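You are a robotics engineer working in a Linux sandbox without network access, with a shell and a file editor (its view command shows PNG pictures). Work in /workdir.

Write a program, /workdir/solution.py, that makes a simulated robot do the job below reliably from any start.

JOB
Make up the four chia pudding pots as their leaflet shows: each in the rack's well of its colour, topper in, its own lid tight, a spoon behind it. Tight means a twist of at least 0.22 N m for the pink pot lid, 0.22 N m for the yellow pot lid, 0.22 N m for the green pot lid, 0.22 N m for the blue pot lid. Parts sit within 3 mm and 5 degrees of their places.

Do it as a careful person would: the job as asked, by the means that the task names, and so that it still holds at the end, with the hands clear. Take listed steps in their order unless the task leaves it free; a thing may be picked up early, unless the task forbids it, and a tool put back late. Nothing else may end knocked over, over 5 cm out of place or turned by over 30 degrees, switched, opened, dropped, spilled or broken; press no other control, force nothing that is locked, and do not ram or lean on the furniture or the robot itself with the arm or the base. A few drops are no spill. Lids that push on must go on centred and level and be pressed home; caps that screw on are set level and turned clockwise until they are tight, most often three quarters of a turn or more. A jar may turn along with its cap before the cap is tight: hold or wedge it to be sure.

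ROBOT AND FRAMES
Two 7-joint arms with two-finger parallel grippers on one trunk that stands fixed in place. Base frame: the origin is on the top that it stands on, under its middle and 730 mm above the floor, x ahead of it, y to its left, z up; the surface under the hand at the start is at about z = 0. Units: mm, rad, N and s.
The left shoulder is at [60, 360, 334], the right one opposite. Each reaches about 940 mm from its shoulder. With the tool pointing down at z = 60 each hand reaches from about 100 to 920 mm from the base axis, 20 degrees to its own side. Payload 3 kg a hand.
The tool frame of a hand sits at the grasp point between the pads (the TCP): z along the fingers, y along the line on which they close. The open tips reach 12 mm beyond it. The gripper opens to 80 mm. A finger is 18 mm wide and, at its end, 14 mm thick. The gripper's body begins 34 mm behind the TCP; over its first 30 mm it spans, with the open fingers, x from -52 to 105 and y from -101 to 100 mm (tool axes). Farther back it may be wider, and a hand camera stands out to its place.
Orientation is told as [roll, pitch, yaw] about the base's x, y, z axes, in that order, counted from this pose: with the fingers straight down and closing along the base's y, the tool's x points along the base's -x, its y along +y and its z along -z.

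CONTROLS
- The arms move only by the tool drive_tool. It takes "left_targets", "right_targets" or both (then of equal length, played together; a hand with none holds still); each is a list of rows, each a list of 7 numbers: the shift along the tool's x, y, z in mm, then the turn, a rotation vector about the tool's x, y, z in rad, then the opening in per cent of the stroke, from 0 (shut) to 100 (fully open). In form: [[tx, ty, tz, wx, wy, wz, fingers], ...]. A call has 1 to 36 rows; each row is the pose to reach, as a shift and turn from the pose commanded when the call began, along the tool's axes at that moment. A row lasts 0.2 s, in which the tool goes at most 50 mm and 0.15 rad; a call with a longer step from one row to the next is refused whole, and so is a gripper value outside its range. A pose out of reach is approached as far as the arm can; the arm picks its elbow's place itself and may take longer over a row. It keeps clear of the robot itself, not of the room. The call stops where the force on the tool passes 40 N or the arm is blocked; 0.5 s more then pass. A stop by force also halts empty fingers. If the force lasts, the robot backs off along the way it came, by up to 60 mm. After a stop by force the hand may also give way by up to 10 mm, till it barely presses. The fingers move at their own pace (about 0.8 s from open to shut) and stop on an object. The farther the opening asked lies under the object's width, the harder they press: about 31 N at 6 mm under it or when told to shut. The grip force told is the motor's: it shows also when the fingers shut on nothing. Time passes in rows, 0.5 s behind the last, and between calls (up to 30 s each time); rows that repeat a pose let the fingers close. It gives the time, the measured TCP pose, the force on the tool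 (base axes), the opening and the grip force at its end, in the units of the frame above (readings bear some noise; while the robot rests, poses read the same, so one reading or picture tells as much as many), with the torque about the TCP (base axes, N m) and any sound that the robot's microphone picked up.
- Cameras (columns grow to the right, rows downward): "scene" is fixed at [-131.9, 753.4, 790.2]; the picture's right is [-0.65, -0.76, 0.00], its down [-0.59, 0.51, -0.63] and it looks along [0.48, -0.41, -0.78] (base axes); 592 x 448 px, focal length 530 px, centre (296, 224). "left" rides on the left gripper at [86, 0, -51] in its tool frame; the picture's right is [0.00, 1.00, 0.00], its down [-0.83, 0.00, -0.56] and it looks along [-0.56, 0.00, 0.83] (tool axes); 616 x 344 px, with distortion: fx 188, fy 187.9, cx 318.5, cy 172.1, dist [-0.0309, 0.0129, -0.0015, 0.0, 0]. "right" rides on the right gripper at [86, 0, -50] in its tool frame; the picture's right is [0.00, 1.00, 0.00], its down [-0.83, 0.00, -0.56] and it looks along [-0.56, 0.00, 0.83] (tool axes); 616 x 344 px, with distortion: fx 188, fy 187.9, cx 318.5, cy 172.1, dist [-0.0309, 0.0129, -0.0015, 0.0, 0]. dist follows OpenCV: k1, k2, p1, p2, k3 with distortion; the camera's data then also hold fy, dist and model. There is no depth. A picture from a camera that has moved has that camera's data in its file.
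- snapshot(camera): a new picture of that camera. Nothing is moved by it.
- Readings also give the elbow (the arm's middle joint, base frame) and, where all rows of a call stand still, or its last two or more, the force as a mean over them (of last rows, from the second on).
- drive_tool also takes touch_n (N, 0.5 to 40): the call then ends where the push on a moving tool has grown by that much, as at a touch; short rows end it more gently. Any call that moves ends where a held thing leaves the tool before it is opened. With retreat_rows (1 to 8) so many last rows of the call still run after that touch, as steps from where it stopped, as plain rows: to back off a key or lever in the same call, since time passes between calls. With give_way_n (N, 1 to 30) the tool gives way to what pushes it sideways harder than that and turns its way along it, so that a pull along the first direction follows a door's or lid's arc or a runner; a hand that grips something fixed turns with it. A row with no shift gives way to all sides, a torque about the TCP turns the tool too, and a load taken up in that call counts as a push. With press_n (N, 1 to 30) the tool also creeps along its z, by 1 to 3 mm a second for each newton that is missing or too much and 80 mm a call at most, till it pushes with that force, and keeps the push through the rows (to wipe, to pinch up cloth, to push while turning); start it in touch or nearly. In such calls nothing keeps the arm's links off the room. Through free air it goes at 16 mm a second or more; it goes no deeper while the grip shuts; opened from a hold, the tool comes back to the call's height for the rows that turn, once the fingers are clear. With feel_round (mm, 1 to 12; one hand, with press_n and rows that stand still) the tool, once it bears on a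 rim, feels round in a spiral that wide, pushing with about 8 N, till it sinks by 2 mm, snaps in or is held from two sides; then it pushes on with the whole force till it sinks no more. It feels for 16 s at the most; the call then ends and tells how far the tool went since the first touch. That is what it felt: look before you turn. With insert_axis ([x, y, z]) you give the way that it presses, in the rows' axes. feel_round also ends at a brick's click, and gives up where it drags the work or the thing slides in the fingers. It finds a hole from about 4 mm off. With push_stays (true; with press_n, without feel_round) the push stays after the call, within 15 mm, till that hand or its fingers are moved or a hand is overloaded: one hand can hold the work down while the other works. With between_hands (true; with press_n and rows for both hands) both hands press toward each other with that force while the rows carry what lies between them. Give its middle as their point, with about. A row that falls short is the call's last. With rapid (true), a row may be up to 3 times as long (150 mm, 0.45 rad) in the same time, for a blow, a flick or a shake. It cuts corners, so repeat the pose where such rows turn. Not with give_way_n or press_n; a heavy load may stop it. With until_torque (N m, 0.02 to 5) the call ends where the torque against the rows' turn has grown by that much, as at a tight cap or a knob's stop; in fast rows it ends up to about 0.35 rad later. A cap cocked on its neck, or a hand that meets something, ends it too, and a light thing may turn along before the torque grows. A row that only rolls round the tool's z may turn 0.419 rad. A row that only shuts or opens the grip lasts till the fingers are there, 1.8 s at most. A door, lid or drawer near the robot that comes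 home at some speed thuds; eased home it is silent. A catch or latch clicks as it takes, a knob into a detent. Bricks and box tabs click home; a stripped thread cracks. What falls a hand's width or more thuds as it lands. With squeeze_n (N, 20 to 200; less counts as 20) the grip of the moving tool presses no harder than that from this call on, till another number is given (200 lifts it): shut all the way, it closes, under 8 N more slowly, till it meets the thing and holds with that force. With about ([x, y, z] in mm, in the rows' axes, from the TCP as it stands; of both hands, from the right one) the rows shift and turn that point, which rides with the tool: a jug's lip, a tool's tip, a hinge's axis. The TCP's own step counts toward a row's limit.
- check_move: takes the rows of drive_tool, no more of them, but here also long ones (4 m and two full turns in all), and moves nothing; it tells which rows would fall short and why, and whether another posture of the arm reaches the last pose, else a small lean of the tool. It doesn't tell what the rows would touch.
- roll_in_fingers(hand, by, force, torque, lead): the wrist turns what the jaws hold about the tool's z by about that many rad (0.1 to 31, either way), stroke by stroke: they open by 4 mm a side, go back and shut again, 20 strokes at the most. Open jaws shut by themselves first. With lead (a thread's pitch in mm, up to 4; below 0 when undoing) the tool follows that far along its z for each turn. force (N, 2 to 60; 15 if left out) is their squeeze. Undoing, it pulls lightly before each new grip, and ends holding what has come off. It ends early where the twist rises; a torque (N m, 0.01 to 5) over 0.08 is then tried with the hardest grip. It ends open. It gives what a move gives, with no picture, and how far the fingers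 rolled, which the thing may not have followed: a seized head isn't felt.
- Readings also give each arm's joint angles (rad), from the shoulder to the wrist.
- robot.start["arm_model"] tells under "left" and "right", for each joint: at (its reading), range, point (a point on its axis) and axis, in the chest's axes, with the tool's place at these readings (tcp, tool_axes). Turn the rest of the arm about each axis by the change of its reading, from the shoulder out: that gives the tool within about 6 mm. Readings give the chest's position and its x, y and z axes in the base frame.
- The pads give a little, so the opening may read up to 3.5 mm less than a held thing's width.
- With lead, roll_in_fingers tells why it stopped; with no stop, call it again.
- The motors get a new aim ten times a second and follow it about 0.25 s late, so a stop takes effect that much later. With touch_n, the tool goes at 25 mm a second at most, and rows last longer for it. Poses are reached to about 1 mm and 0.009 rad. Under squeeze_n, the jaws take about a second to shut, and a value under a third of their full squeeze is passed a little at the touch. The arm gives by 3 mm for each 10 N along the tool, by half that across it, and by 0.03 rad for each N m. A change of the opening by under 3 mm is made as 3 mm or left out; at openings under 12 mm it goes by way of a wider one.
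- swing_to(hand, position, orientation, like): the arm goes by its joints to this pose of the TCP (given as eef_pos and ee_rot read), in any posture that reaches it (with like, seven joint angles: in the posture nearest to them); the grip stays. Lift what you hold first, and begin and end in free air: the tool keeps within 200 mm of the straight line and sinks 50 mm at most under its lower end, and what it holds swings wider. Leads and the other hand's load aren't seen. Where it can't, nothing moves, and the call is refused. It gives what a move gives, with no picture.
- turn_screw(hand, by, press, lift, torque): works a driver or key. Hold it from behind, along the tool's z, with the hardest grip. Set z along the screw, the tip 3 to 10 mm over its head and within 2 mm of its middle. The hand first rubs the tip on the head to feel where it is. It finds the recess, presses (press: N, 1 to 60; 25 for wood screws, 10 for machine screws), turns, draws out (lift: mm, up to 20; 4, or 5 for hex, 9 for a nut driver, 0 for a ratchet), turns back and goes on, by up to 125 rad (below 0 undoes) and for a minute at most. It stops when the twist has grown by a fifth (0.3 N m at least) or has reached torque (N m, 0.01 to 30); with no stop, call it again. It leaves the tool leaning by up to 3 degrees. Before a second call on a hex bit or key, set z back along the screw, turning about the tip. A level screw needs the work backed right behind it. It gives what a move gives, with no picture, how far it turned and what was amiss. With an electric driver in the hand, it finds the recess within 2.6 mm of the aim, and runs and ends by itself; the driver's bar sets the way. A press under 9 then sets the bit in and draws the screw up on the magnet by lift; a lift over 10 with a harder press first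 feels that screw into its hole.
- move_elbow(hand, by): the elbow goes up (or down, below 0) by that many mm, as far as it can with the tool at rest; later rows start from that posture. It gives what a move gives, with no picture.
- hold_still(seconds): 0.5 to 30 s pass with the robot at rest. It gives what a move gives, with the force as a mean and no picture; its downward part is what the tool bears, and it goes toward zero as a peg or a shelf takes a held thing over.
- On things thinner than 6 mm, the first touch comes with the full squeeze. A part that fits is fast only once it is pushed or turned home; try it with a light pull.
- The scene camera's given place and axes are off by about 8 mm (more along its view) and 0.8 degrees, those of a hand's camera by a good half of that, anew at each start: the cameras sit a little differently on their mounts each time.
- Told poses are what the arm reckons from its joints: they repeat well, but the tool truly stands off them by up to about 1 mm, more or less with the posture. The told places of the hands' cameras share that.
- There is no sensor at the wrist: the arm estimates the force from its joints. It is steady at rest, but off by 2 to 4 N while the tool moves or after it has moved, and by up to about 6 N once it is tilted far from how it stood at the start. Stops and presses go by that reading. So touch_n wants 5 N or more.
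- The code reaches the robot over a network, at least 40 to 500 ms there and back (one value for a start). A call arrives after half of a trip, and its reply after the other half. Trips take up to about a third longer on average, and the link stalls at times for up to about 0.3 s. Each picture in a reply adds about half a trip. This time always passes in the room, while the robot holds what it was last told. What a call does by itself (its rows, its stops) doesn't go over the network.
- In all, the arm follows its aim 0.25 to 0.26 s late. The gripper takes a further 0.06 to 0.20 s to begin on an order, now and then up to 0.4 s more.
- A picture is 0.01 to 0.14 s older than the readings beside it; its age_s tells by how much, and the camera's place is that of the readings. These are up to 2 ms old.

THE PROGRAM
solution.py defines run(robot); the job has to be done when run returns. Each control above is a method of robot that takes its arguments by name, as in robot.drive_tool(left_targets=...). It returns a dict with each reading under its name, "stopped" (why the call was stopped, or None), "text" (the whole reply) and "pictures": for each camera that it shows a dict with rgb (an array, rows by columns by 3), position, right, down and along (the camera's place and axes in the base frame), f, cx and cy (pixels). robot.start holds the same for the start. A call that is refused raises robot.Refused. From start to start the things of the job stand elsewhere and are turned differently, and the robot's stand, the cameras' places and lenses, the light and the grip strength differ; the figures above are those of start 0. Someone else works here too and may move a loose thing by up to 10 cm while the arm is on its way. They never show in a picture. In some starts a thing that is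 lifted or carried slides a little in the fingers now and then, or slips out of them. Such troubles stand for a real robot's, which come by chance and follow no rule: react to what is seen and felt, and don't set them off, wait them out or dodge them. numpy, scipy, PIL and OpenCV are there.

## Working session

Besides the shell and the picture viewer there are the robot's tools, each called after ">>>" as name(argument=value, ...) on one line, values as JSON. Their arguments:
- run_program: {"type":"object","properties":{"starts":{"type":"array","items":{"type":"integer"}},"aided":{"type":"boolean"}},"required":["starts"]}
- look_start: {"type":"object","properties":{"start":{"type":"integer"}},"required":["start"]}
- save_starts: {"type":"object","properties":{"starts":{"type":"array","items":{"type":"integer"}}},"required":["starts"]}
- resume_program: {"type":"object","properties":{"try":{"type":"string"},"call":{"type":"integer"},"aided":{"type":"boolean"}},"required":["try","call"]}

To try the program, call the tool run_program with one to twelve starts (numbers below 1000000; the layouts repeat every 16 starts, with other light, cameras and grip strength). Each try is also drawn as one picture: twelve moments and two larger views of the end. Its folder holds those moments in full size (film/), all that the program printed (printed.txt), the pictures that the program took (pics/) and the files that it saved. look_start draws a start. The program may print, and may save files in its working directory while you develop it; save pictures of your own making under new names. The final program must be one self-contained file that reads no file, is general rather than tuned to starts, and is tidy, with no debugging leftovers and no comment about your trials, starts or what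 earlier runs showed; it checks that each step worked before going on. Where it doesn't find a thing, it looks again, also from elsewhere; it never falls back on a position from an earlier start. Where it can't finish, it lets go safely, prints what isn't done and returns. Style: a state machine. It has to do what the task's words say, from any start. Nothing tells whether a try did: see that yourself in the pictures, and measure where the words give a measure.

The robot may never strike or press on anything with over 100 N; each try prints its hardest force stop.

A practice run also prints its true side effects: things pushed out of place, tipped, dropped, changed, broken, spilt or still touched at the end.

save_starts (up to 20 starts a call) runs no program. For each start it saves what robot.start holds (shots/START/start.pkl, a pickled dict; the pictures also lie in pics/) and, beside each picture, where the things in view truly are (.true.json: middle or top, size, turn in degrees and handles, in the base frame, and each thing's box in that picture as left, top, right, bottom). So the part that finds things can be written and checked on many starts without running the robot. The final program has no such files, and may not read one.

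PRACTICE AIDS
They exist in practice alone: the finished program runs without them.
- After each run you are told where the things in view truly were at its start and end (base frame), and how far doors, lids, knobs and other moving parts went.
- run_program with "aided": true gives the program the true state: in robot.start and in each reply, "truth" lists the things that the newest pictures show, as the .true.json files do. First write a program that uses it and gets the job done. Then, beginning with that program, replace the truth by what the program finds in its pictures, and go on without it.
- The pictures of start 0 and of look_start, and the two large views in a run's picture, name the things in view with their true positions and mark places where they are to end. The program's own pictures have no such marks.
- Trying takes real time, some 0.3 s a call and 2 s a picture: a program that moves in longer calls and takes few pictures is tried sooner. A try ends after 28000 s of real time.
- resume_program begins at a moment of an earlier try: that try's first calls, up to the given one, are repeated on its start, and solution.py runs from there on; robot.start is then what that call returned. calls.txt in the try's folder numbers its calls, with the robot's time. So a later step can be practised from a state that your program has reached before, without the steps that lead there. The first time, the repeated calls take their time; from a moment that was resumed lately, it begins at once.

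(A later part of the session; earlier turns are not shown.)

```bash
cd /workdir && sed -n '/== fetch yellow lid on/,$p' runs/032_start1001/log.txt | grep -v "  fit\| pic" | cut -c1-230 | tail -32; echo; echo =====; sed -n '/== fetch topper in the yellow/,/== look_round/p' runs/032_start1002/log.txt | head -60| grep -v "  fit\| pic" | cut -c1-200 | awk '/check/{n++; if(n>5) next} {print}'
```

```text
#279 r2 t630 [184.2 216.4  19. ] [10.1  7.9] F [-1.2  0.8  0.2] Mz 0.17 w58.2
#280 r4 t632 [193.8 218.2 113.4] [10.1  8.1] F [-0.4 -0.8  0.8] Mz 0.04 w58.2
== insert yellow lid on
#281 check right hand would fall short: row 8, 9, 10, 11, 12, 13, 14, 15, 16, 17, 18, 19, 20, 21, 22 (row 8: the arm would meet the other arm; short by 8.0 mm and 0.14 rad; another posture of the arm reaches the last pose)
#283 r36 t642 [354.1 333.4 160.6] [158.1   8.1] F [-1.  -0.1  1. ] Mz 0.01 w58.2
#284 r22 t649 [307.4 394.9 160.5] [-119.8    7.6] F [0.9 0.7 0.3] Mz 0.06 w58.2
#285 move_elbow t650 [0.639, 1.443, 1.435, 1.051, -1.473, 1.408, -2.506] [264.0, -106.0, 363.1] None
   measure_load [-2.7  0.6 18.6] lean 7.7
   aim [308.4 394.4  77.7]
#287 r2 t653 [307.8 394.5 121.9] [-119.8    7.6] F [ 0.5 -0.2  1.1] Mz -0.02 w58.2
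#288 r8 t654 [307.7 395.6 116.1] [-119.8    7.6] F [-1.6 -1.1 -0.1] Mz -0.05 w58.2 touch_n=7.0 STOP stopped in row 3 (right hand): the force on the tool changed by as much as was asked; the commanded pose now lies on the row's lin
   short_of 19.7
#289 r2 t662 [304.1 394.3 102.7] [-120.     8.8] F [ 0.2 -1.6  2.3] Mz 0.09 w58.2 feel_round=3 press_n=10.0 STOP stopped in row 2 (right hand): it sank and bears again, or is held from two sides; the commanded pose is now the meas
     []
   short_of 6.3
#290 r2 t671 [306.1 394.5  96.3] [-119.9    9.1] F [-0.8 -0.1  0.9] Mz -0.04 w58.2 feel_round=3 press_n=10.0 STOP stopped in row 2 (right hand): it sank and bears again, or is held from two sides; the commanded pose is now the mea
     []
   short_of -0.1
#291 r2 t673 [306.1 394.5  96.4] [-119.9    9.1] F [-0.9  0.1  0.3] Mz 0.02 w70.2
#292 r3 t674 [305.7 394.6 127.5] [-119.9    9.1] F [-0.5  0.2  0. ] Mz -0.04 w70.2
!! yellow lid on: the right arm cannot go on
== recover yellow lid on
#293 r2 t676 [305.8 394.6 127.4] [-119.9    9.1] F [-0.4  0.1  0.1] Mz -0.02 w70.2
#294 r3 t677 [305.7 394.5 127.4] [-119.9    9.1] F [-0.6  0.1  0. ] Mz -0.04 w70.2
!! yellow lid on: the right arm cannot go on
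== finish yellow lid on
!! Not done: spoon behind the pink pot; spoon facing the pink pot; yellow lid on; yellow lid tight; spoon behind the yellow pot; spoon facing the yellow pot; green lid on; green lid tight; spoon behind the green pot; spoon facing 
#295 check right hand would fall short: row 1 (row 1: the arm would meet the other arm; short by 33.0 mm and 0.0 rad; another posture of the arm reaches the last pose)
#296 check right hand would fall short: row 1 (row 1: the arm would meet the other arm; short by 31.0 mm and 0.0 rad; another posture of the arm reaches the last pose)
#297 check right hand would fall short: row 1 (row 1: the arm would meet the other arm; short by 62.0 mm and 0.0 rad; another posture of the arm reaches the last pose)
#298 r6 t681 [305.7 394.6 127.4] [-119.9    9.1] F [-0.5  0.1  0.1] Mz -0.04 w70.2
!! yellow lid on: the right arm cannot go on

=====
== fetch topper in the yellow pot
#151 l11 t277 [220.5 637.9 399.7] [60.1  0.4] F [-0.2 -0.7  0.6] Mz 0.12 w62.3
#153 r36 t285 [422.8  59.3 150.8] [60.4  7.4] F [-0.3  1.5  1.1] Mz -0.17 w79.6
#154 r5 t287 [364.6 125.9 122.1] [69.9  8.1] F [0.7 2.  1. ] Mz 0.06 w79.6
#155 move_elbow t288 [0.503, 0.506, 0.536, 2.011, -0.37, 0.866, 0.045] [228.0, -219.0, 576.0] None
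#156 check right hand would fall short: row 24, 25 (row 24: the arm would meet the other arm; short by 10.0 mm and 0.105 rad; another posture of the arm reaches the last pose)
#157 check right hand would fall short: row 18, 19 (row 18: the arm would meet the other arm; short by 18.0 mm and 0.0 rad; another posture of the arm reaches the last pose)
#158 check right hand would fall short: row 24, 25 (row 24: the arm would meet the other arm; short by 18.0 mm and 0.0 rad; another posture of the arm reaches the last pose)
#159 check right hand would fall short: row 23, 24, 25 (row 23: the arm would meet the other arm; short by 7.0 mm and 0.07 rad; another posture of the arm reaches the last pose)
#160 check right hand would fall short: row 18, 19 (row 18: the arm would meet the other arm; short by 23.0 mm and 0.0 rad; another posture of the arm reaches the last pose)
   approach right [361.1 117.2   0. ] cost 7 yaw 70 lean 8
#167 r4 t293 [360.4 116.5  57.4] [69.8  8.1] F [-0.9  1.2  1. ] Mz -0.03 w69.5
#168 r8 t296 [361.1 117.1  27. ] [70.2  7.8] F [0.  1.8 0.7] Mz 0.10 w69.5 touch_n=7.0
#169 r2 t297 [361.1 117.1  27.1] [70.2  7.8] F [0.  2.  0.7] Mz 0.10 w50.4
#170 r4 t299 [363.1 125.6 121.2] [70.2  7.8] F [0.5 2.  1.6] Mz -0.20 w50.4
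== insert topper in the yellow pot
!! topper in the yellow pot: the hand cannot bring the granola topper to its place
== recover topper in the yellow pot
#190 r4 t307 [363.5 125.2 121.9] [69.7  8.1] F [-0.3  1.1  0.5] Mz -0.06 w50.4
#191 move_elbow t308 [0.635, 0.471, 0.394, 2.018, -0.274, 0.845, -0.012] [210.9, -208.9, 580.9] None
#192 r3 t309 [360.8 116.9  56.8] [69.7  8.1] F [0.5 1.7 0.3] Mz 0.10 w50.4
#193 r9 t311 [361.3 117.5  27.2] [70.1  7.7] F [-0.3  0.6  1.1] Mz -0.08 w50.4 touch_n=7.0 STOP stopped in row 9 (right hand): the force on the tool changed by as much as was asked; the commanded pose
#194 r2 t312 [361.3 117.5  27.1] [70.1  7.7] F [-0.3  0.5  0.5] Mz -0.07 w62.3
#195 r3 t314 [361.  117.   81.7] [70.1  7.7] F [-0.1  1.8  0.4] Mz -0.20 w62.3
#197 r36 t322 [ 322.4 -599.5  360.2] [-40.5   1. ] F [-0.2  1.7 -0.7] Mz -0.20 w62.3
#198 r6 t324 [ 221.3 -637.5  400.3] [-59.9   0.2] F [ 0.9  1.5 -1.1] Mz -0.10 w62.3
#199 move_elbow t325 [-0.7, -0.796, -0.271, 2.571, -0.194, 1.354, 0.195] [-84.0, -266.9, 612.0] None
#201 l13 t328 [386.1 343.1 270.2] [ 7.7 34. ] F [ 1.4 -0.3 -0.4] Mz -0.12 w79.9
#204 l7 t330 [369.2 462.2 270.4] [ 7.7 33.9] F [ 2.7 -1.4 -1.2] Mz -0.23 w79.9
== look_round topper in the yellow pot
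== fetch topper in the yellow pot
#277 r36 t451 [ 317.4 -609.3  371.2] [-43.8   0.1] F [-0.2  2.4  0.2] Mz -0.15 w62.3
#278 r7 t453 [ 220.2 -636.6  399.4] [-60.2  -0.2] F [-0.5  2.5 -0.2] Mz -0.31 w62.3
```

```bash
cd /workdir && sed -n '/== tighten pink/,$p' runs/032_start1002/log.txt | grep -v " pic" | cut -c1-170 | head -42; echo ....; sed -n '/== tighten yellow/,$p' runs/032_start1002/log.txt | grep -v " pic" | cut -c1-200 | head -30
```

```text
== tighten pink lid tight
#318 l11 t507 [309.  478.6 142. ] [92.8 16. ] F [ 0.1 -2.6 -0.4] Mz 0.10 w70.2
   hover_for left lean 16 93 -> -42
   fit pink lid [308.2 478.1  77.3] d [-0.3 -0.8  0.3] tilt 0.3 sup 0.73 n 108
#320 l2 t508 [307.9 478.9 124.6] [92.8 16.1] F [-0.8 -1.7  0.1] Mz 0.21 w70.2
#321 l2 t509 [308.6 477.8 124.7] [93.3 16. ] F [-1.  -1.1 -0.2] Mz 0.25 w70.2
#322 l2 t510 [308.6 478.1 125.7] [92.7 16. ] F [-0.9 -1.3  0. ] Mz 0.16 w70.2
#323 l8 t513 [308.3 478.1  96.8] [93.2 15.8] F [-1.1 -2.8  1. ] Mz 0.15 w70.2 touch_n=7.0
#324 l2 t514 [308.2 478.1  96.8] [93.2 15.8] F [-1.1 -2.7  1.1] Mz 0.14 w58.7
#325 l6 t516 [308.7 478.3  96.7] [93.3 15.8] F [-3.5 -5.  13.7] Mz 0.23 w58.7 press_n=10.0
#326 l19 t522 [308.4 479.   95.3] [-41.8  15.7] F [-2.   0.1  8.4] Mz 0.21 w58.7 until_torque=0.3 press_n=10.0
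#327 l2 t522 [308.3 478.9  95.3] [-41.8  15.7] F [-1.4  0.8  5.1] Mz 0.22 w58.7
#328 l2 t524 [308.3 479.   95.3] [-41.9  15.7] F [-0.6 -1.  -1.2] Mz 0.19 w70.6
#329 l26 t530 [307.5 477.3  93.3] [92.9 15.9] F [-0.2 -1.2  0. ] Mz 0.05 w70.6
#330 l2 t532 [307.6 477.4  93.3] [92.7 15.9] F [ 0.1 -1.   0.3] Mz 0.05 w58.7
#331 l6 t533 [308.9 478.5  91.6] [92.8 15.7] F [-5.4 -3.6 28.6] Mz 0.00 w58.7 press_n=30.0
#332 l19 t535 [308.6 478.8  90.2] [73.3 15.6] F [ 0.5 -1.8 -2.2] Mz 0.03 w58.7 until_torque=0.3 press_n=30.0 STOP stopped in row 4 (left hand): the torque grew by the amo
#333 l2 t536 [308.6 478.9  90. ] [73.4 15.6] F [ 0.1 -1.7 -2.4] Mz 0.02 w70.9
#334 l3 t538 [308.3 478.7 134.7] [73.4 15.6] F [-0.3 -1.6 -1.4] Mz 0.06 w70.9
   fit pink lid [309.4 479.5  75.2] d [ 1.2  1.3 -0. ] tilt 0.2 sup 0.74 n 109
!! pink lid tight: the pink lid has not come down tight
== recover pink lid tight
#336 l2 t539 [308.5 478.7 134.7] [73.4 15.6] F [-0.3 -1.6 -1.3] Mz 0.06 w70.9
#337 l3 t540 [308.8 479.3 179.3] [73.4 15.6] F [-1.6 -2.4 -1.7] Mz 0.03 w70.9
#339 l11 t543 [397.8 453.5 270.2] [25.2 34.1] F [ 1.2 -2.4  1. ] Mz -0.36 w79.9
#342 l7 t545 [345.  562.5 270.1] [25.7 34. ] F [ 0.4 -1.7 -1.2] Mz 0.00 w79.9
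   fit pink lid [309.2 479.5  76. ] d [1.  1.3 0.7] tilt 0.6 sup 0.86 n 197
== look_round pink lid tight
#345 l10 t548 [219.5 637.2 399.1] [60.   0.1] F [ 0.4 -1.9 -0.7] Mz 0.17 w79.9
#346 move_elbow t549 [-0.78, -0.787, -0.209, 2.578, -0.154, 1.344, 0.152] [-71.1, 255.1, 613.8] None
#348 r23 t554 [ 390.1 -129.6  340.6] [-0.1 34. ] F [-0.4  3.   0.8] Mz 0.29 w62.3
#349 move_elbow t555 [0.077, -0.12, 0.38, 2.15, 0.29, 1.651, 0.389] [95.1, -326.2, 657.0] None
#352 r11 t558 [389.8 129.2 340.4] [-0.2 34. ] F [-0.1  1.9 -0.4] Mz 0.06 w62.3
#353 move_elbow t559 [0.379, 0.415, 0.548, 1.559, 0.257, 1.592, 0.887] [222.2, -249.3, 595.2] None
#356 r36 t568 [ 258.2 -629.9  398.1] [-56.9   1.6] F [-1.4  1.4  0.3] Mz -0.14 w62.3
#357 r3 t569 [ 220.4 -637.5  400.5] [-59.8   0.2] F [ 0.8  1.6 -0.7] Mz -0.16 w62.3
#359 l13 t572 [390.3 520.7 340.7] [ 0.3 33.7] F [ 0.8 -0.6 -0.8] Mz -0.18 w79.9
#362 l11 t575 [388.7 259.4 341. ] [-0.1 34.1] F [ 2.2 -1.2 -1.1] Mz -0.24 w79.9
   fit rack [323.  349.6   0. ] d [-3.  -0.4  0. ] tilt 0.0 sup 0.59 n 439
   fit rack [521.4 741.    0. ] d [ 1.4 -1.   0. ] tilt 0.0 sup 0.12 n 86
   fit rack [322.8 349.5   0. ] d [-0.2 -0.   0. ] tilt 0.0 sup 0.64 n 1917
   fit spoon comb [448.4 356.2   0. ] d [-1.6  0.2  0. ] tilt 0.0 sup 0.91 n 480
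....
== tighten yellow lid tight
#411 check right hand would fall short: row 13, 14, 15 (row 13: the arm would meet the other arm; short by 0.0 mm and 0.087 rad; no clear posture reaches the last pose from here; it does with the tool
#412 check right hand would fall short: row 17, 18, 19 (row 17: the arm would meet the other arm; short by 0.0 mm and 0.087 rad; no clear posture reaches the last pose from here; it does with the tool
#413 check right hand would fall short: row 10, 11, 12, 13, 14, 15, 20, 29, 30, 31 (row 10: the arm is stretched; short by 5.0 mm and 0.0 rad; no clear posture reaches the last pose from here; it does
#414 check right hand would fall short: row 12, 13 (row 12: the arm would meet the other arm; short by 0.0 mm and 0.122 rad; no clear posture reaches the last pose from here; it does with the tool tur
#415 check right hand would fall short: row 16, 17 (row 16: the arm would meet the other arm; short by 0.0 mm and 0.122 rad; no clear posture reaches the last pose from here; it does with the tool tur
#416 check right hand would fall short: row 23, 24 (row 23: the arm would meet the other arm; short by 0.0 mm and 0.122 rad; no clear posture reaches the last pose from here; it does with the tool tur
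#417 check right hand would fall short: row 12, 13, 14 (row 12: the arm would meet the other arm; short by 0.0 mm and 0.209 rad; no clear posture reaches the last pose from here; it does with the tool
#418 check right hand would fall short: row 16, 17, 18 (row 16: the arm would meet the other arm; short by 0.0 mm and 0.209 rad; no clear posture reaches the last pose from here; it does with the tool
#419 check right hand would fall short: row 9, 26, 27, 28 (row 9: the arm is stretched; short by 10.0 mm and 0.035 rad; no clear posture reaches the last pose from here; it does with the tool turned b
#420 check right hand would fall short: row 2, 3, 4, 5, 6, 7, 8, 9, 10, 11, 12, 13, 14 (row 2: the arm would meet the other arm; short by 4.0 mm and 0.122 rad; no clear posture reaches the last pose f
#421 check right hand would fall short: row 8, 9, 14, 15, 16, 17, 18 (row 8: the arm would meet the other arm; short by 13.0 mm and 0.0 rad; no clear posture reaches the last pose from here; it does w
#422 check right hand would fall short: row 15, 16, 17, 18, 19, 20, 21, 22, 23, 24, 25 (row 15: the arm would meet the other arm; short by 14.0 mm and 0.0 rad; no clear posture reaches the last pose f
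#424 r7 t664 [307.8 392.4 141.4] [-95.6   7.9] F [ 0.3  2.  -0.2] Mz -0.25 w70.2
#425 move_elbow t666 [0.744, 1.157, 0.888, 1.108, -0.869, 1.089, -3.035] [245.1, -103.1, 413.1] None
   hover_for right lean 8 264 -> 222
   fit yellow lid [308.4 392.5  78.1] d [0.7 0.3 1.1] tilt 0.2 sup 0.95 n 141
#427 r2 t667 [308.2 392.6 124.3] [-95.6   7.9] F [-0.4  1.7  0.3] Mz -0.11 w70.2
#428 r8 t669 [307.9 392.4  95.9] [-95.6   7.9] F [0.  1.2 1.1] Mz -0.11 w70.2 touch_n=7.0
#429 r2 t671 [308.3 392.4  95.8] [-95.3   8.1] F [0.3 2.6 1.2] Mz -0.17 w58.0
#430 r6 t672 [308.8 393.1  95.7] [-95.2   7.9] F [-0.4  0.2  9.7] Mz -0.16 w58.0 press_n=10.0
#431 r6 t674 [308.6 393.5  95.2] [-137.8    8. ] F [1.2 0.  9. ] Mz -0.23 w58.0 until_torque=0.3 press_n=10.0
#432 r2 t675 [308.6 393.5  95.2] [-137.8    8. ] F [1.2 0.7 7.3] Mz -0.25 w58.0
#433 r2 t677 [308.7 393.4  95.2] [-137.7    7.9] F [ 1.1  1.5 -0.1] Mz -0.23 w70.9
#434 r10 t680 [307.8 391.9  90.6] [-95.7   8.2] F [-0.6  2.4  0.4] Mz -0.28 w70.9
#435 r2 t681 [307.9 391.9  90.7] [-95.7   8.2] F [-0.3  2.3  0.2] Mz -0.29 w58.3
#436 r6 t683 [308.7 393.5  89.4] [-95.7   9.1] F [-1.9 -5.8 29.5] Mz -0.20 w58.0 press_n=30.0
#437 r6 t686 [308.1 394.5  85.4] [-138.1    8.9] F [-0.5 -0.3  1.6] Mz -0.08 w58.0 until_torque=0.3 press_n=30.0 STOP stopped in row 6 (right hand): the torque grew by the amount asked; the commanded 
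#438 r2 t688 [308.1 394.5  85.3] [-138.1    8.9] F [ 0.3  1.7 -0.6] Mz -0.10 w70.9
#439 r3 t690 [309.  394.3 107.4] [-138.1    8.9] F [-0.2  3.   1. ] Mz -0.26 w70.9
```

View /workdir/runs/032_start1002/film.png

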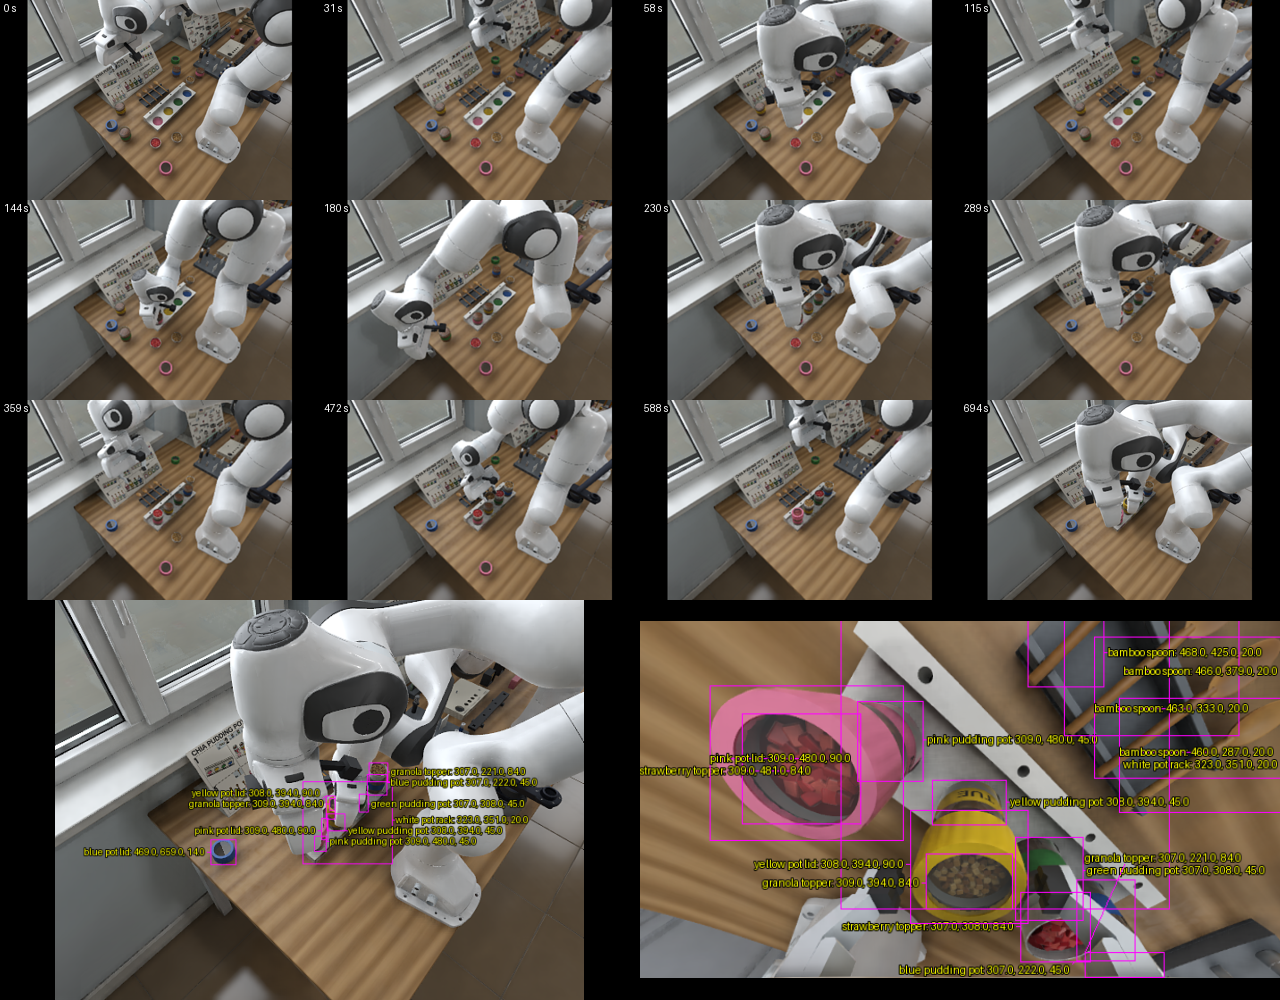

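```bash
cd /workdir && ls && wc -l src/*.py && cat build.sh res.sh lg.sh && cat exp/trace.py
```

```text
build.sh
dev
exp
lg.sh
mont.py
pics
pm.py
res.sh
runs
sh.sh
shots
solution.py
src
start0
v
   82 src/a_geom.py
  207 src/b_arm.py
  263 src/c_sight.py
  316 src/d_shapes.py
  238 src/e_room.py
  537 src/f_job.py
 1643 total
#!/bin/bash
# build.sh [experiment files]
cd /workdir; cat src/*.py "$@" > solution.py; python3 -c "import ast;ast.parse(open('/workdir/solution.py').read())"
#!/bin/bash
# res.sh rundir call [experiment files]
cd /workdir; python3 -c "
import pickle; S=pickle.load(open('$1/states.pkl','rb')); open('exp/blob.py','w').write('BLOBCALL=$2\nBLOB=%r\n'%S[$2])"; shift; shift; ./build.sh exp/trace.py exp/blob.py "$@"
#!/bin/bash
# lg.sh rundir [from-pattern]
d=${1:-$(ls -d /workdir/runs/* | tail -1)}
sed -n "/${2:-^STATE}/,\$p" $d/log.txt | grep -v "check\|fit near\| pic \|move_elbow" | awk '/^#/ && !/touch|press|STOP|SOUND/ {next} {print}' | sed 's/STOP stopped in row \([0-9]*\) ([a-z]* hand): the \([a-z]*\) .*/STOP \2/' | cut -c1-${W:-140}

# ---- development only ----
import pickle, time, traceback
np.set_printoptions(precision=1, suppress=True)
SAVED=[]; LOG=open('log.txt','w'); NCALL=[0]; JOB=[None]
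def log(*a): print(*a,file=LOG,flush=True)
class Spy:
    def __init__(s,r): s.r=r; s.start=r.start; s.Refused=r.Refused
    def __getattr__(s,n):
        def f(**k):
            NCALL[0]+=1
            out=getattr(s.r,n)(**k)
            if n=='snapshot':
                a=JOB[0].arms[k['camera']]
                SAVED.append(dict(tag=str(JOB[0].step.text if JOB[0].step else 'survey'),side=a.side,pic=out['pictures'][a.side],place=a.place,axes=a.axes,width=a.width,truth=out.get('truth'),error=a.camera.error.copy(),cast=a.camera.cast.copy(),call=NCALL[0]))
                log('#%d pic %d'%(NCALL[0],len(SAVED)-1))
            elif n=='check_move':
                if 'short' in out['text']: log('#%d check'%NCALL[0],out['text'][:250])
            elif n in('move_elbow','swing_to'):
                log('#%d %s t%.0f'%(NCALL[0],n,out['clock']),out[k['hand']+'_joint angles'],out[k['hand']+'_elbow'],out['stopped'])
            else:
                side='left' if 'left_targets' in k or k.get('hand')=='left' else 'right'; rows=k.get(side+'_targets',[])
                g=lambda x:np.array(out[side+'_'+x],float); ax=Rotation.from_euler('xyz',g('ee_rot')).as_matrix()@FINGERS_DOWN
                o=''.join(' %s=%s'%(x,k[x]) for x in k if 'targets' not in x and x!='insert_axis')
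                log('#%d %s%d t%.0f'%(NCALL[0],side[0],len(rows),out['clock']),g('eef_pos'),np.degrees(yaw_and_lean(ax)),'F',g('ft_force'),'Mz %.2f w%.1f'%(g('moment')[2],g('grip_width'))+o,*(['STOP',out['stopped'][:200]] if out['stopped'] else []),*(['SOUND',out[x]] for x in out if 'sound' in x or 'heard' in x))
                if 'feel_round' in k: log('    ',[ (x,out[x]) for x in out if 'feel' in x or 'felt' in x])
            return out
        return f
_pr=print
def print(*a,**k):
    _pr(*a,**k)
    if 'file' not in k: log('!!',*a)
_fit=fit_shape; FITS=[]
def fit_shape(outline,pictures,place,axes,*a,**k):
    f=_fit(outline,pictures,place,axes,*a,**k)
    n=getattr(getattr(outline,'__self__',None),'name','near')
    if len(pictures)<=2 or f.support>.35: log('   fit',n,f.place,'d',f.place-place,'tilt %.1f sup %.2f n %d'%(math.degrees(f.tilt),f.support,f.count))
    if len(pictures)==1: FITS.append((len(SAVED)-1,n,f.place,f.axes,f.support))
    return f
def _wrap(cls,name,show=None):
    old=getattr(cls,name)
    def new(self,*a,**k):
        if not show: log('==',name,self.step.text if self.step else '')
        r=old(self,*a,**k)
        if show: log('  ',name,show(self,r))
        return r
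    setattr(cls,name,new)
for n in ('look_round','fetch','insert','tighten','turn','recover','finish'): _wrap(Job,n)
_wrap(Job,'approach',lambda s,g:'%s %s cost %.0f yaw %.0f lean %.0f'%(g.arm.side,g.part.place,g.cost,math.degrees(g.yaw),math.degrees(g.lean)))
_wrap(Job,'measure_load',lambda s,r:'%s lean %.1f'%(s.load.place,math.degrees(s.load.lean)))
_wrap(Job,'hover_for',lambda s,w:'%s lean %.0f %.0f -> %.0f'%(w.arm.side,*np.degrees([w.lean,w.first,w.last])))
_wrap(Job,'short_of',lambda s,r:'%.1f'%r)
_wrap(Job,'aim',lambda s,r:'%s'%r[0])
import io,zlib,base64,enum
STATES={}
class Pk(pickle.Pickler):
    def persistent_id(s,o):
        if isinstance(o,Spy): return 'ROBOT'
        if isinstance(o,State): return 'State.'+o.name
        if isinstance(o,type) and globals().get(o.__name__) is o and o.__module__==Job.__module__: return o.__name__
        if o is JOB[0].refused: return 'REFUSED'
    def reducer_override(s,o):
        if type(o).__module__==Job.__module__ and not isinstance(o,(type,State)): return object.__new__,(type(o),),o.__dict__
        return NotImplemented
def freeze(job):
    for a in job.arms.values(): a.readings={k:v for k,v in a.readings.items() if k not in('pictures','truth','text')}
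    c=job.room.clutter; job.room.clutter=np.clip(c,-5,40).round().astype(np.int8)
    b=io.BytesIO(); Pk(b).dump(job); job.room.clutter=c; STATES[NCALL[0]]=base64.b85encode(zlib.compress(b.getvalue())).decode()
_choose=Job.choose
def _ch(self):
    freeze(self); log('STATE',NCALL[0]); return _choose(self)
Job.choose=_ch
def thaw(blob,spy):
    class Un(pickle.Unpickler):
        def persistent_load(s,i): return spy if i=='ROBOT' else spy.Refused if i=='REFUSED' else eval(i)
    job=Un(io.BytesIO(zlib.decompress(base64.b85decode(blob)))).load(); job.room.clutter=job.room.clutter.astype(float)
    lr=Job.look_round
    def once(self): Job.look_round=lr; return State.CHOOSE
    Job.look_round=once
    return job
def run(robot):
    if 'BLOB' in globals(): NCALL[0]=BLOBCALL; JOB[0]=job=thaw(BLOB,Spy(robot))
    else: JOB[0]=job=Job(Spy(robot))
    try: (globals().get('experiment') or Job.run)(job)
    except Exception: log(traceback.format_exc()); print(traceback.format_exc()[-600:])
    finally:
        pickle.dump(STATES,open('states.pkl','wb')); pickle.dump(SAVED,open('saved.pkl','wb')); pickle.dump(FITS,open('fits.pkl','wb'))
        pickle.dump(dict(rack=(job.room.rack.place,job.room.rack.axes),clutter=job.room.clutter.astype(np.float16),cams={s:(a.camera.error,a.camera.cast) for s,a in job.arms.items()}),open('world.pkl','wb'))
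```

```bash
cd /workdir && cat src/a_geom.py src/b_arm.py
```

```text
"""Make up four chia pudding pots: pots into the rack, toppers in, lids tight, spoons behind.

Units are mm, rad and N, in the robot's base frame. A hand's orientation is given as a yaw about
the vertical and a lean about its closing axis (above 0 the fingers point to the camera's side).
"""
import math
from dataclasses import dataclass
from enum import Enum, auto

import cv2
import numpy as np
from scipy import ndimage
from scipy.spatial.transform import Rotation

rad = math.radians
UP = np.array([0.0, 0.0, 1.0])
FINGERS_DOWN = np.diag([-1.0, 1.0, -1.0])


class Trouble(Exception):
    """A step did not work; the text says how."""


# ---------------------------------------------------------------------------------------------
# Geometry
# ---------------------------------------------------------------------------------------------

def vec(*values):
    return np.array(values, float)


def at_height(point, z):
    return vec(point[0], point[1], z)


def norm(v):
    return float(np.linalg.norm(v))


def unit(v):
    return v / max(norm(v), 1e-9)


def wrap(angle):
    return (angle + math.pi) % math.tau - math.pi


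def ramp(value, middle, width):
    return np.clip((value - middle) / width + 0.5, 0, 1)


def heading(angle):
    return vec(math.cos(angle), math.sin(angle), 0.0)


def rot_z(a):
    c, s = math.cos(a), math.sin(a)
    return np.array([[c, -s, 0], [s, c, 0], [0, 0, 1]])


def rot_y(a):
    c, s = math.cos(a), math.sin(a)
    return np.array([[c, 0, s], [0, 1, 0], [-s, 0, c]])


def rot_vec(w):
    return Rotation.from_rotvec(w).as_matrix()


def turn_between(a, b):
    """The rotation vector, in the axes of a, that turns orientation a into b."""
    return Rotation.from_matrix(a.T @ b).as_rotvec()


def attitude(yaw, lean=0.0):
    return rot_z(yaw) @ rot_y(lean) @ FINGERS_DOWN


def yaw_and_lean(axes):
    yaw = math.atan2(-axes[0, 1], axes[1, 1])
    return yaw, math.atan2(-axes[:, 2] @ heading(yaw), -axes[2, 2])


# ---------------------------------------------------------------------------------------------
# Arms
# ---------------------------------------------------------------------------------------------

UPPER_ARM, FOREARM, FOREARM_BEND = 326.6, 392.8, 0.2116
WRIST_TO_TCP, WRIST_OFFSET = 207.0, 88.0
WRIST_NEAREST, WRIST_FARTHEST = 209.0, 705.0
ROLL_RANGE = (-3.45, 1.9)
HOME_BEARING, HOME_JOINTS = rad(60), [-1.05, -0.8, 0.0, 2.6, 0.0, 1.35, 0.0]
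ROW_SHIFT, ROW_TURN, ROWS_PER_CALL = 40.0, 0.13, 36
FULL_OPENING, TOUCH, STIFFNESS = 80.0, 7.0, 2.6

# A finger in two parts, as corners (outward from the pad's face, along the tool's z).
FINGER_PARTS = (((0, 13), (15, 13), (0, -10), (15, -10)), ((3, -8), (16, -6), (28, -21), (28, -37), (12, -37)))


def straight(start, end, shift=ROW_SHIFT):
    """The poses, a row apart, that lead from one (point, axes) pose to another."""
    (p0, a0), (p1, a1) = start, end
    w = turn_between(a0, a1)
    n = max(1, math.ceil(norm(p1 - p0) / shift), math.ceil(norm(w) / ROW_TURN))
    return [(p0 + (p1 - p0) * k / n, a0 @ rot_vec(w * k / n)) for k in range(1, n + 1)]


class Arm:
    """One arm: its last readings, what it can reach, and its moves."""

    def __init__(self, robot, side):
        self.robot, self.side = robot, side
        self.readings = robot.start
        self.shoulder = vec(*robot.start["chest position"]) + robot.start["arm_model"][side]["point"][0]
        self.outward = 1 if side == "left" else -1
        self.home = at_height(self.shoulder + 320 * heading(self.outward * HOME_BEARING), 400)
        self.opening = self.width
        self.camera = Camera(self)

    def read(self, name):
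        return np.array(self.readings[f"{self.side}_{name}"], float)

    @property
    def place(self):
        return self.read("eef_pos")

    @property
    def axes(self):
        return Rotation.from_euler("xyz", self.read("ee_rot")).as_matrix() @ FINGERS_DOWN

    @property
    def pose(self):
        return self.place, self.axes

    @property
    def width(self):
        return float(self.read("grip_width"))

    @property
    def force(self):
        return self.read("ft_force")

    def bearing(self, point):
        return math.atan2(point[1] - self.shoulder[1], point[0] - self.shoulder[0])

    def radius(self, point):
        return norm(point[:2] - self.shoulder[:2])

    def swivel(self, point, yaw):
        """The yaw relative to the arm's bearing, on the turn that the last joint can make."""
        middle = self.outward * sum(ROLL_RANGE) / 2
        return middle + wrap(yaw - self.bearing(point) - middle)

    def margin(self, point, axes):
        """How far inside the reach a pose lies with the elbow up, in mm; below 0 it is outside."""
        along = axes[:, 2]
        flange = point - WRIST_TO_TCP * along - self.shoulder
        forearm = ahead = unit(at_height(flange, 0))
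        for _ in range(4):
            offset = unit(forearm - (forearm @ along) * along)
            offset *= math.copysign(1, offset @ np.cross(along, np.cross(UP, ahead)))
            wrist = flange - WRIST_OFFSET * offset
            span = norm(wrist)
            cosine = (FOREARM ** 2 + span ** 2 - UPPER_ARM ** 2) / (2 * FOREARM * span)
            dip = math.acos(np.clip(cosine, -1, 1)) - FOREARM_BEND - math.asin(wrist[2] / span)
            forearm = math.cos(dip) * unit(at_height(wrist, 0)) - math.sin(dip) * UP
        roll = self.outward * math.atan2(-offset @ axes[:, 1], -offset @ axes[:, 0])
        middle, half = sum(ROLL_RANGE) / 2, (ROLL_RANGE[1] - ROLL_RANGE[0]) / 2
        bend = math.atan2(forearm @ offset, forearm @ along)
        return min(span - WRIST_NEAREST, WRIST_FARTHEST - span,
                   100 * (half - abs(wrap(roll - middle))), 100 * (bend + 0.4), 100 * (2.95 - bend))

    def within_reach(self, point, axes):
        """The point, moved along its radius toward the middle of the reach as far as needed."""
        step = heading(self.bearing(point)) * math.copysign(6, 500 - self.radius(point))
        tries = [point + k * step for k in range(40)]
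        return next((moved for moved in tries if self.margin(moved, axes) > 4), point)

    def arc(self, start, point, yaw, lean, height, detour):
        """Poses that lead from a pose up to a height, round the shoulder, and down to a point.

        With a detour the hand keeps that much farther ahead of the robot while it crosses and turns.
        """
        place, (yaw0, lean0) = start[0], yaw_and_lean(start[1])
        swivel0 = self.swivel(place, yaw0)
        if norm(place - self.place) < 1:
            roll = self.outward * self.read("joint angles")[6]
            swivel0 = roll + wrap(swivel0 - roll)
        first = vec(self.bearing(place), self.radius(place), max(height, place[2]), swivel0, lean0)
        last = vec(self.bearing(point), self.radius(point), max(height, point[2]), self.swivel(point, yaw), lean)
        level = []
        for share in np.linspace(0, 1, 41):
            ahead = detour * min(1.0, 5 * share, 5 * (1 - share))
            bearing, radius, z, swivel, tilt = first + (last - first) * (ramp(share, 0.5, 0.6) if detour else share)
            axes = attitude(bearing + swivel, tilt)
            passed = at_height(self.shoulder + radius * heading(bearing), z) + vec(ahead, 0, 0)
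            level.append((self.within_reach(passed, axes), axes))
        across = level[:1]
        for pose, following in zip(level[1:], level[2:] + [None]):
            if following is None or len(straight(across[-1], following)) > 1:
                across += straight(across[-1], pose)
        return straight(start, level[0]), across[1:], straight(level[-1], (point, attitude(yaw, lean)))

    def rows(self, poses):
        """Poses as rows, whose turns run on smoothly beyond half a turn."""
        place, axes = self.pose
        percent = float(np.clip(100 * self.opening / FULL_OPENING, 0, 100))
        rows, last = [], np.zeros(3)
        for point, turned in poses:
            turn = turn_between(axes, turned)
            last = min((turn + k * math.tau * unit(turn) for k in (0, -1, 1)), key=lambda w: norm(w - last))
            rows.append([*map(float, axes.T @ (point - place)), *map(float, last), percent])
        return {f"{self.side}_targets": rows}

    def can_follow(self, poses):
        some = poses[::-math.ceil(len(poses) / ROWS_PER_CALL)][::-1]
        return "fall short" not in self.robot.check_move(**self.rows(some))["text"]

    def send(self, poses, **options):
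        self.readings = self.robot.drive_tool(**self.rows(poses), **options)
        return self.readings["stopped"]

    def follow(self, poses, **options):
        """Go through (point, axes) poses. Gives the reason if the arm was stopped on the way."""
        left = poses[:1] + [row for pair in zip(poses, poses[1:]) for row in straight(*pair)] + poses[-1:]
        while left:
            rows = straight(self.pose, left[0]) + left[1:]
            rows, left = rows[:ROWS_PER_CALL], rows[ROWS_PER_CALL:]
            stopped = self.send(rows, **options)
            if stopped:
                return stopped
            if norm(self.place - rows[-1][0]) > 6 or norm(turn_between(self.axes, rows[-1][1])) > 0.08:
                raise Trouble(f"the {self.side} arm cannot go on")
        return None

    def move(self, poses):
        stopped = self.follow(poses)
        if stopped:
            raise Trouble(f"the {self.side} arm was stopped on its way ({stopped})")

    def move_to(self, point, axes=None):
        self.move([(point, self.axes if axes is None else axes)])

    def settle_at(self, point, axes):
        for _ in range(3):
            self.move_to(point, axes)
            if norm((self.place - point)[:2]) < 0.35 and norm(turn_between(self.axes, axes)) < 0.008:
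                break

    def feel_to(self, point, axes, touch=TOUCH):
        """Go gently toward a point. Tells whether something was met on the way."""
        return bool(self.follow(straight(self.pose, (point, axes), 4.5), touch_n=touch))

    def stay(self, rows, **options):
        return self.send([self.pose] * rows, **options)

    def pressing(self, push):
        """The options of a call in which the tool presses straight down."""
        return {"press_n": push, "insert_axis": [float(value) for value in self.axes.T @ -UP]}

    def ease_off(self):
        """Take back most of the way by which the arm has given under a downward push."""
        if self.force[2] > TOUCH:
            self.send([(self.place + (self.force[2] - TOUCH) / STIFFNESS * UP, self.axes)] * 2)

    def spin(self, angle, **options):
        """Turn about the vertical through the TCP. Gives the angle turned and whether it was stopped."""
        place, axes = self.pose
        count = min(math.ceil(abs(angle) / ROW_TURN), ROWS_PER_CALL)
        stopped = self.send([(place, rot_z(angle * k / count) @ axes) for k in range(1, count + 1)], **options)
        return angle / 2 + wrap(yaw_and_lean(self.axes)[0] - yaw_and_lean(axes)[0] - angle / 2), stopped

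    def travel(self, way):
        """Follow a route, and bring the elbow back up if it has wandered to the side."""
        self.move(way)
        if abs(self.read("joint angles")[2]) > 0.3:
            self.readings = self.robot.move_elbow(hand=self.side, by=300)

    def swing_home(self):
        """Rise and go by the joints to the parking place, into a posture with the elbow up."""
        self.move_to(self.within_reach(at_height(self.place, max(self.place[2], 300)), self.axes))
        self.readings = self.robot.swing_to(hand=self.side, position=self.home.tolist(), like=HOME_JOINTS,
                                            orientation=[0.0, 0.0, self.bearing(self.home)])

    def set_opening(self, opening):
        self.opening = opening
        self.stay(2)
```

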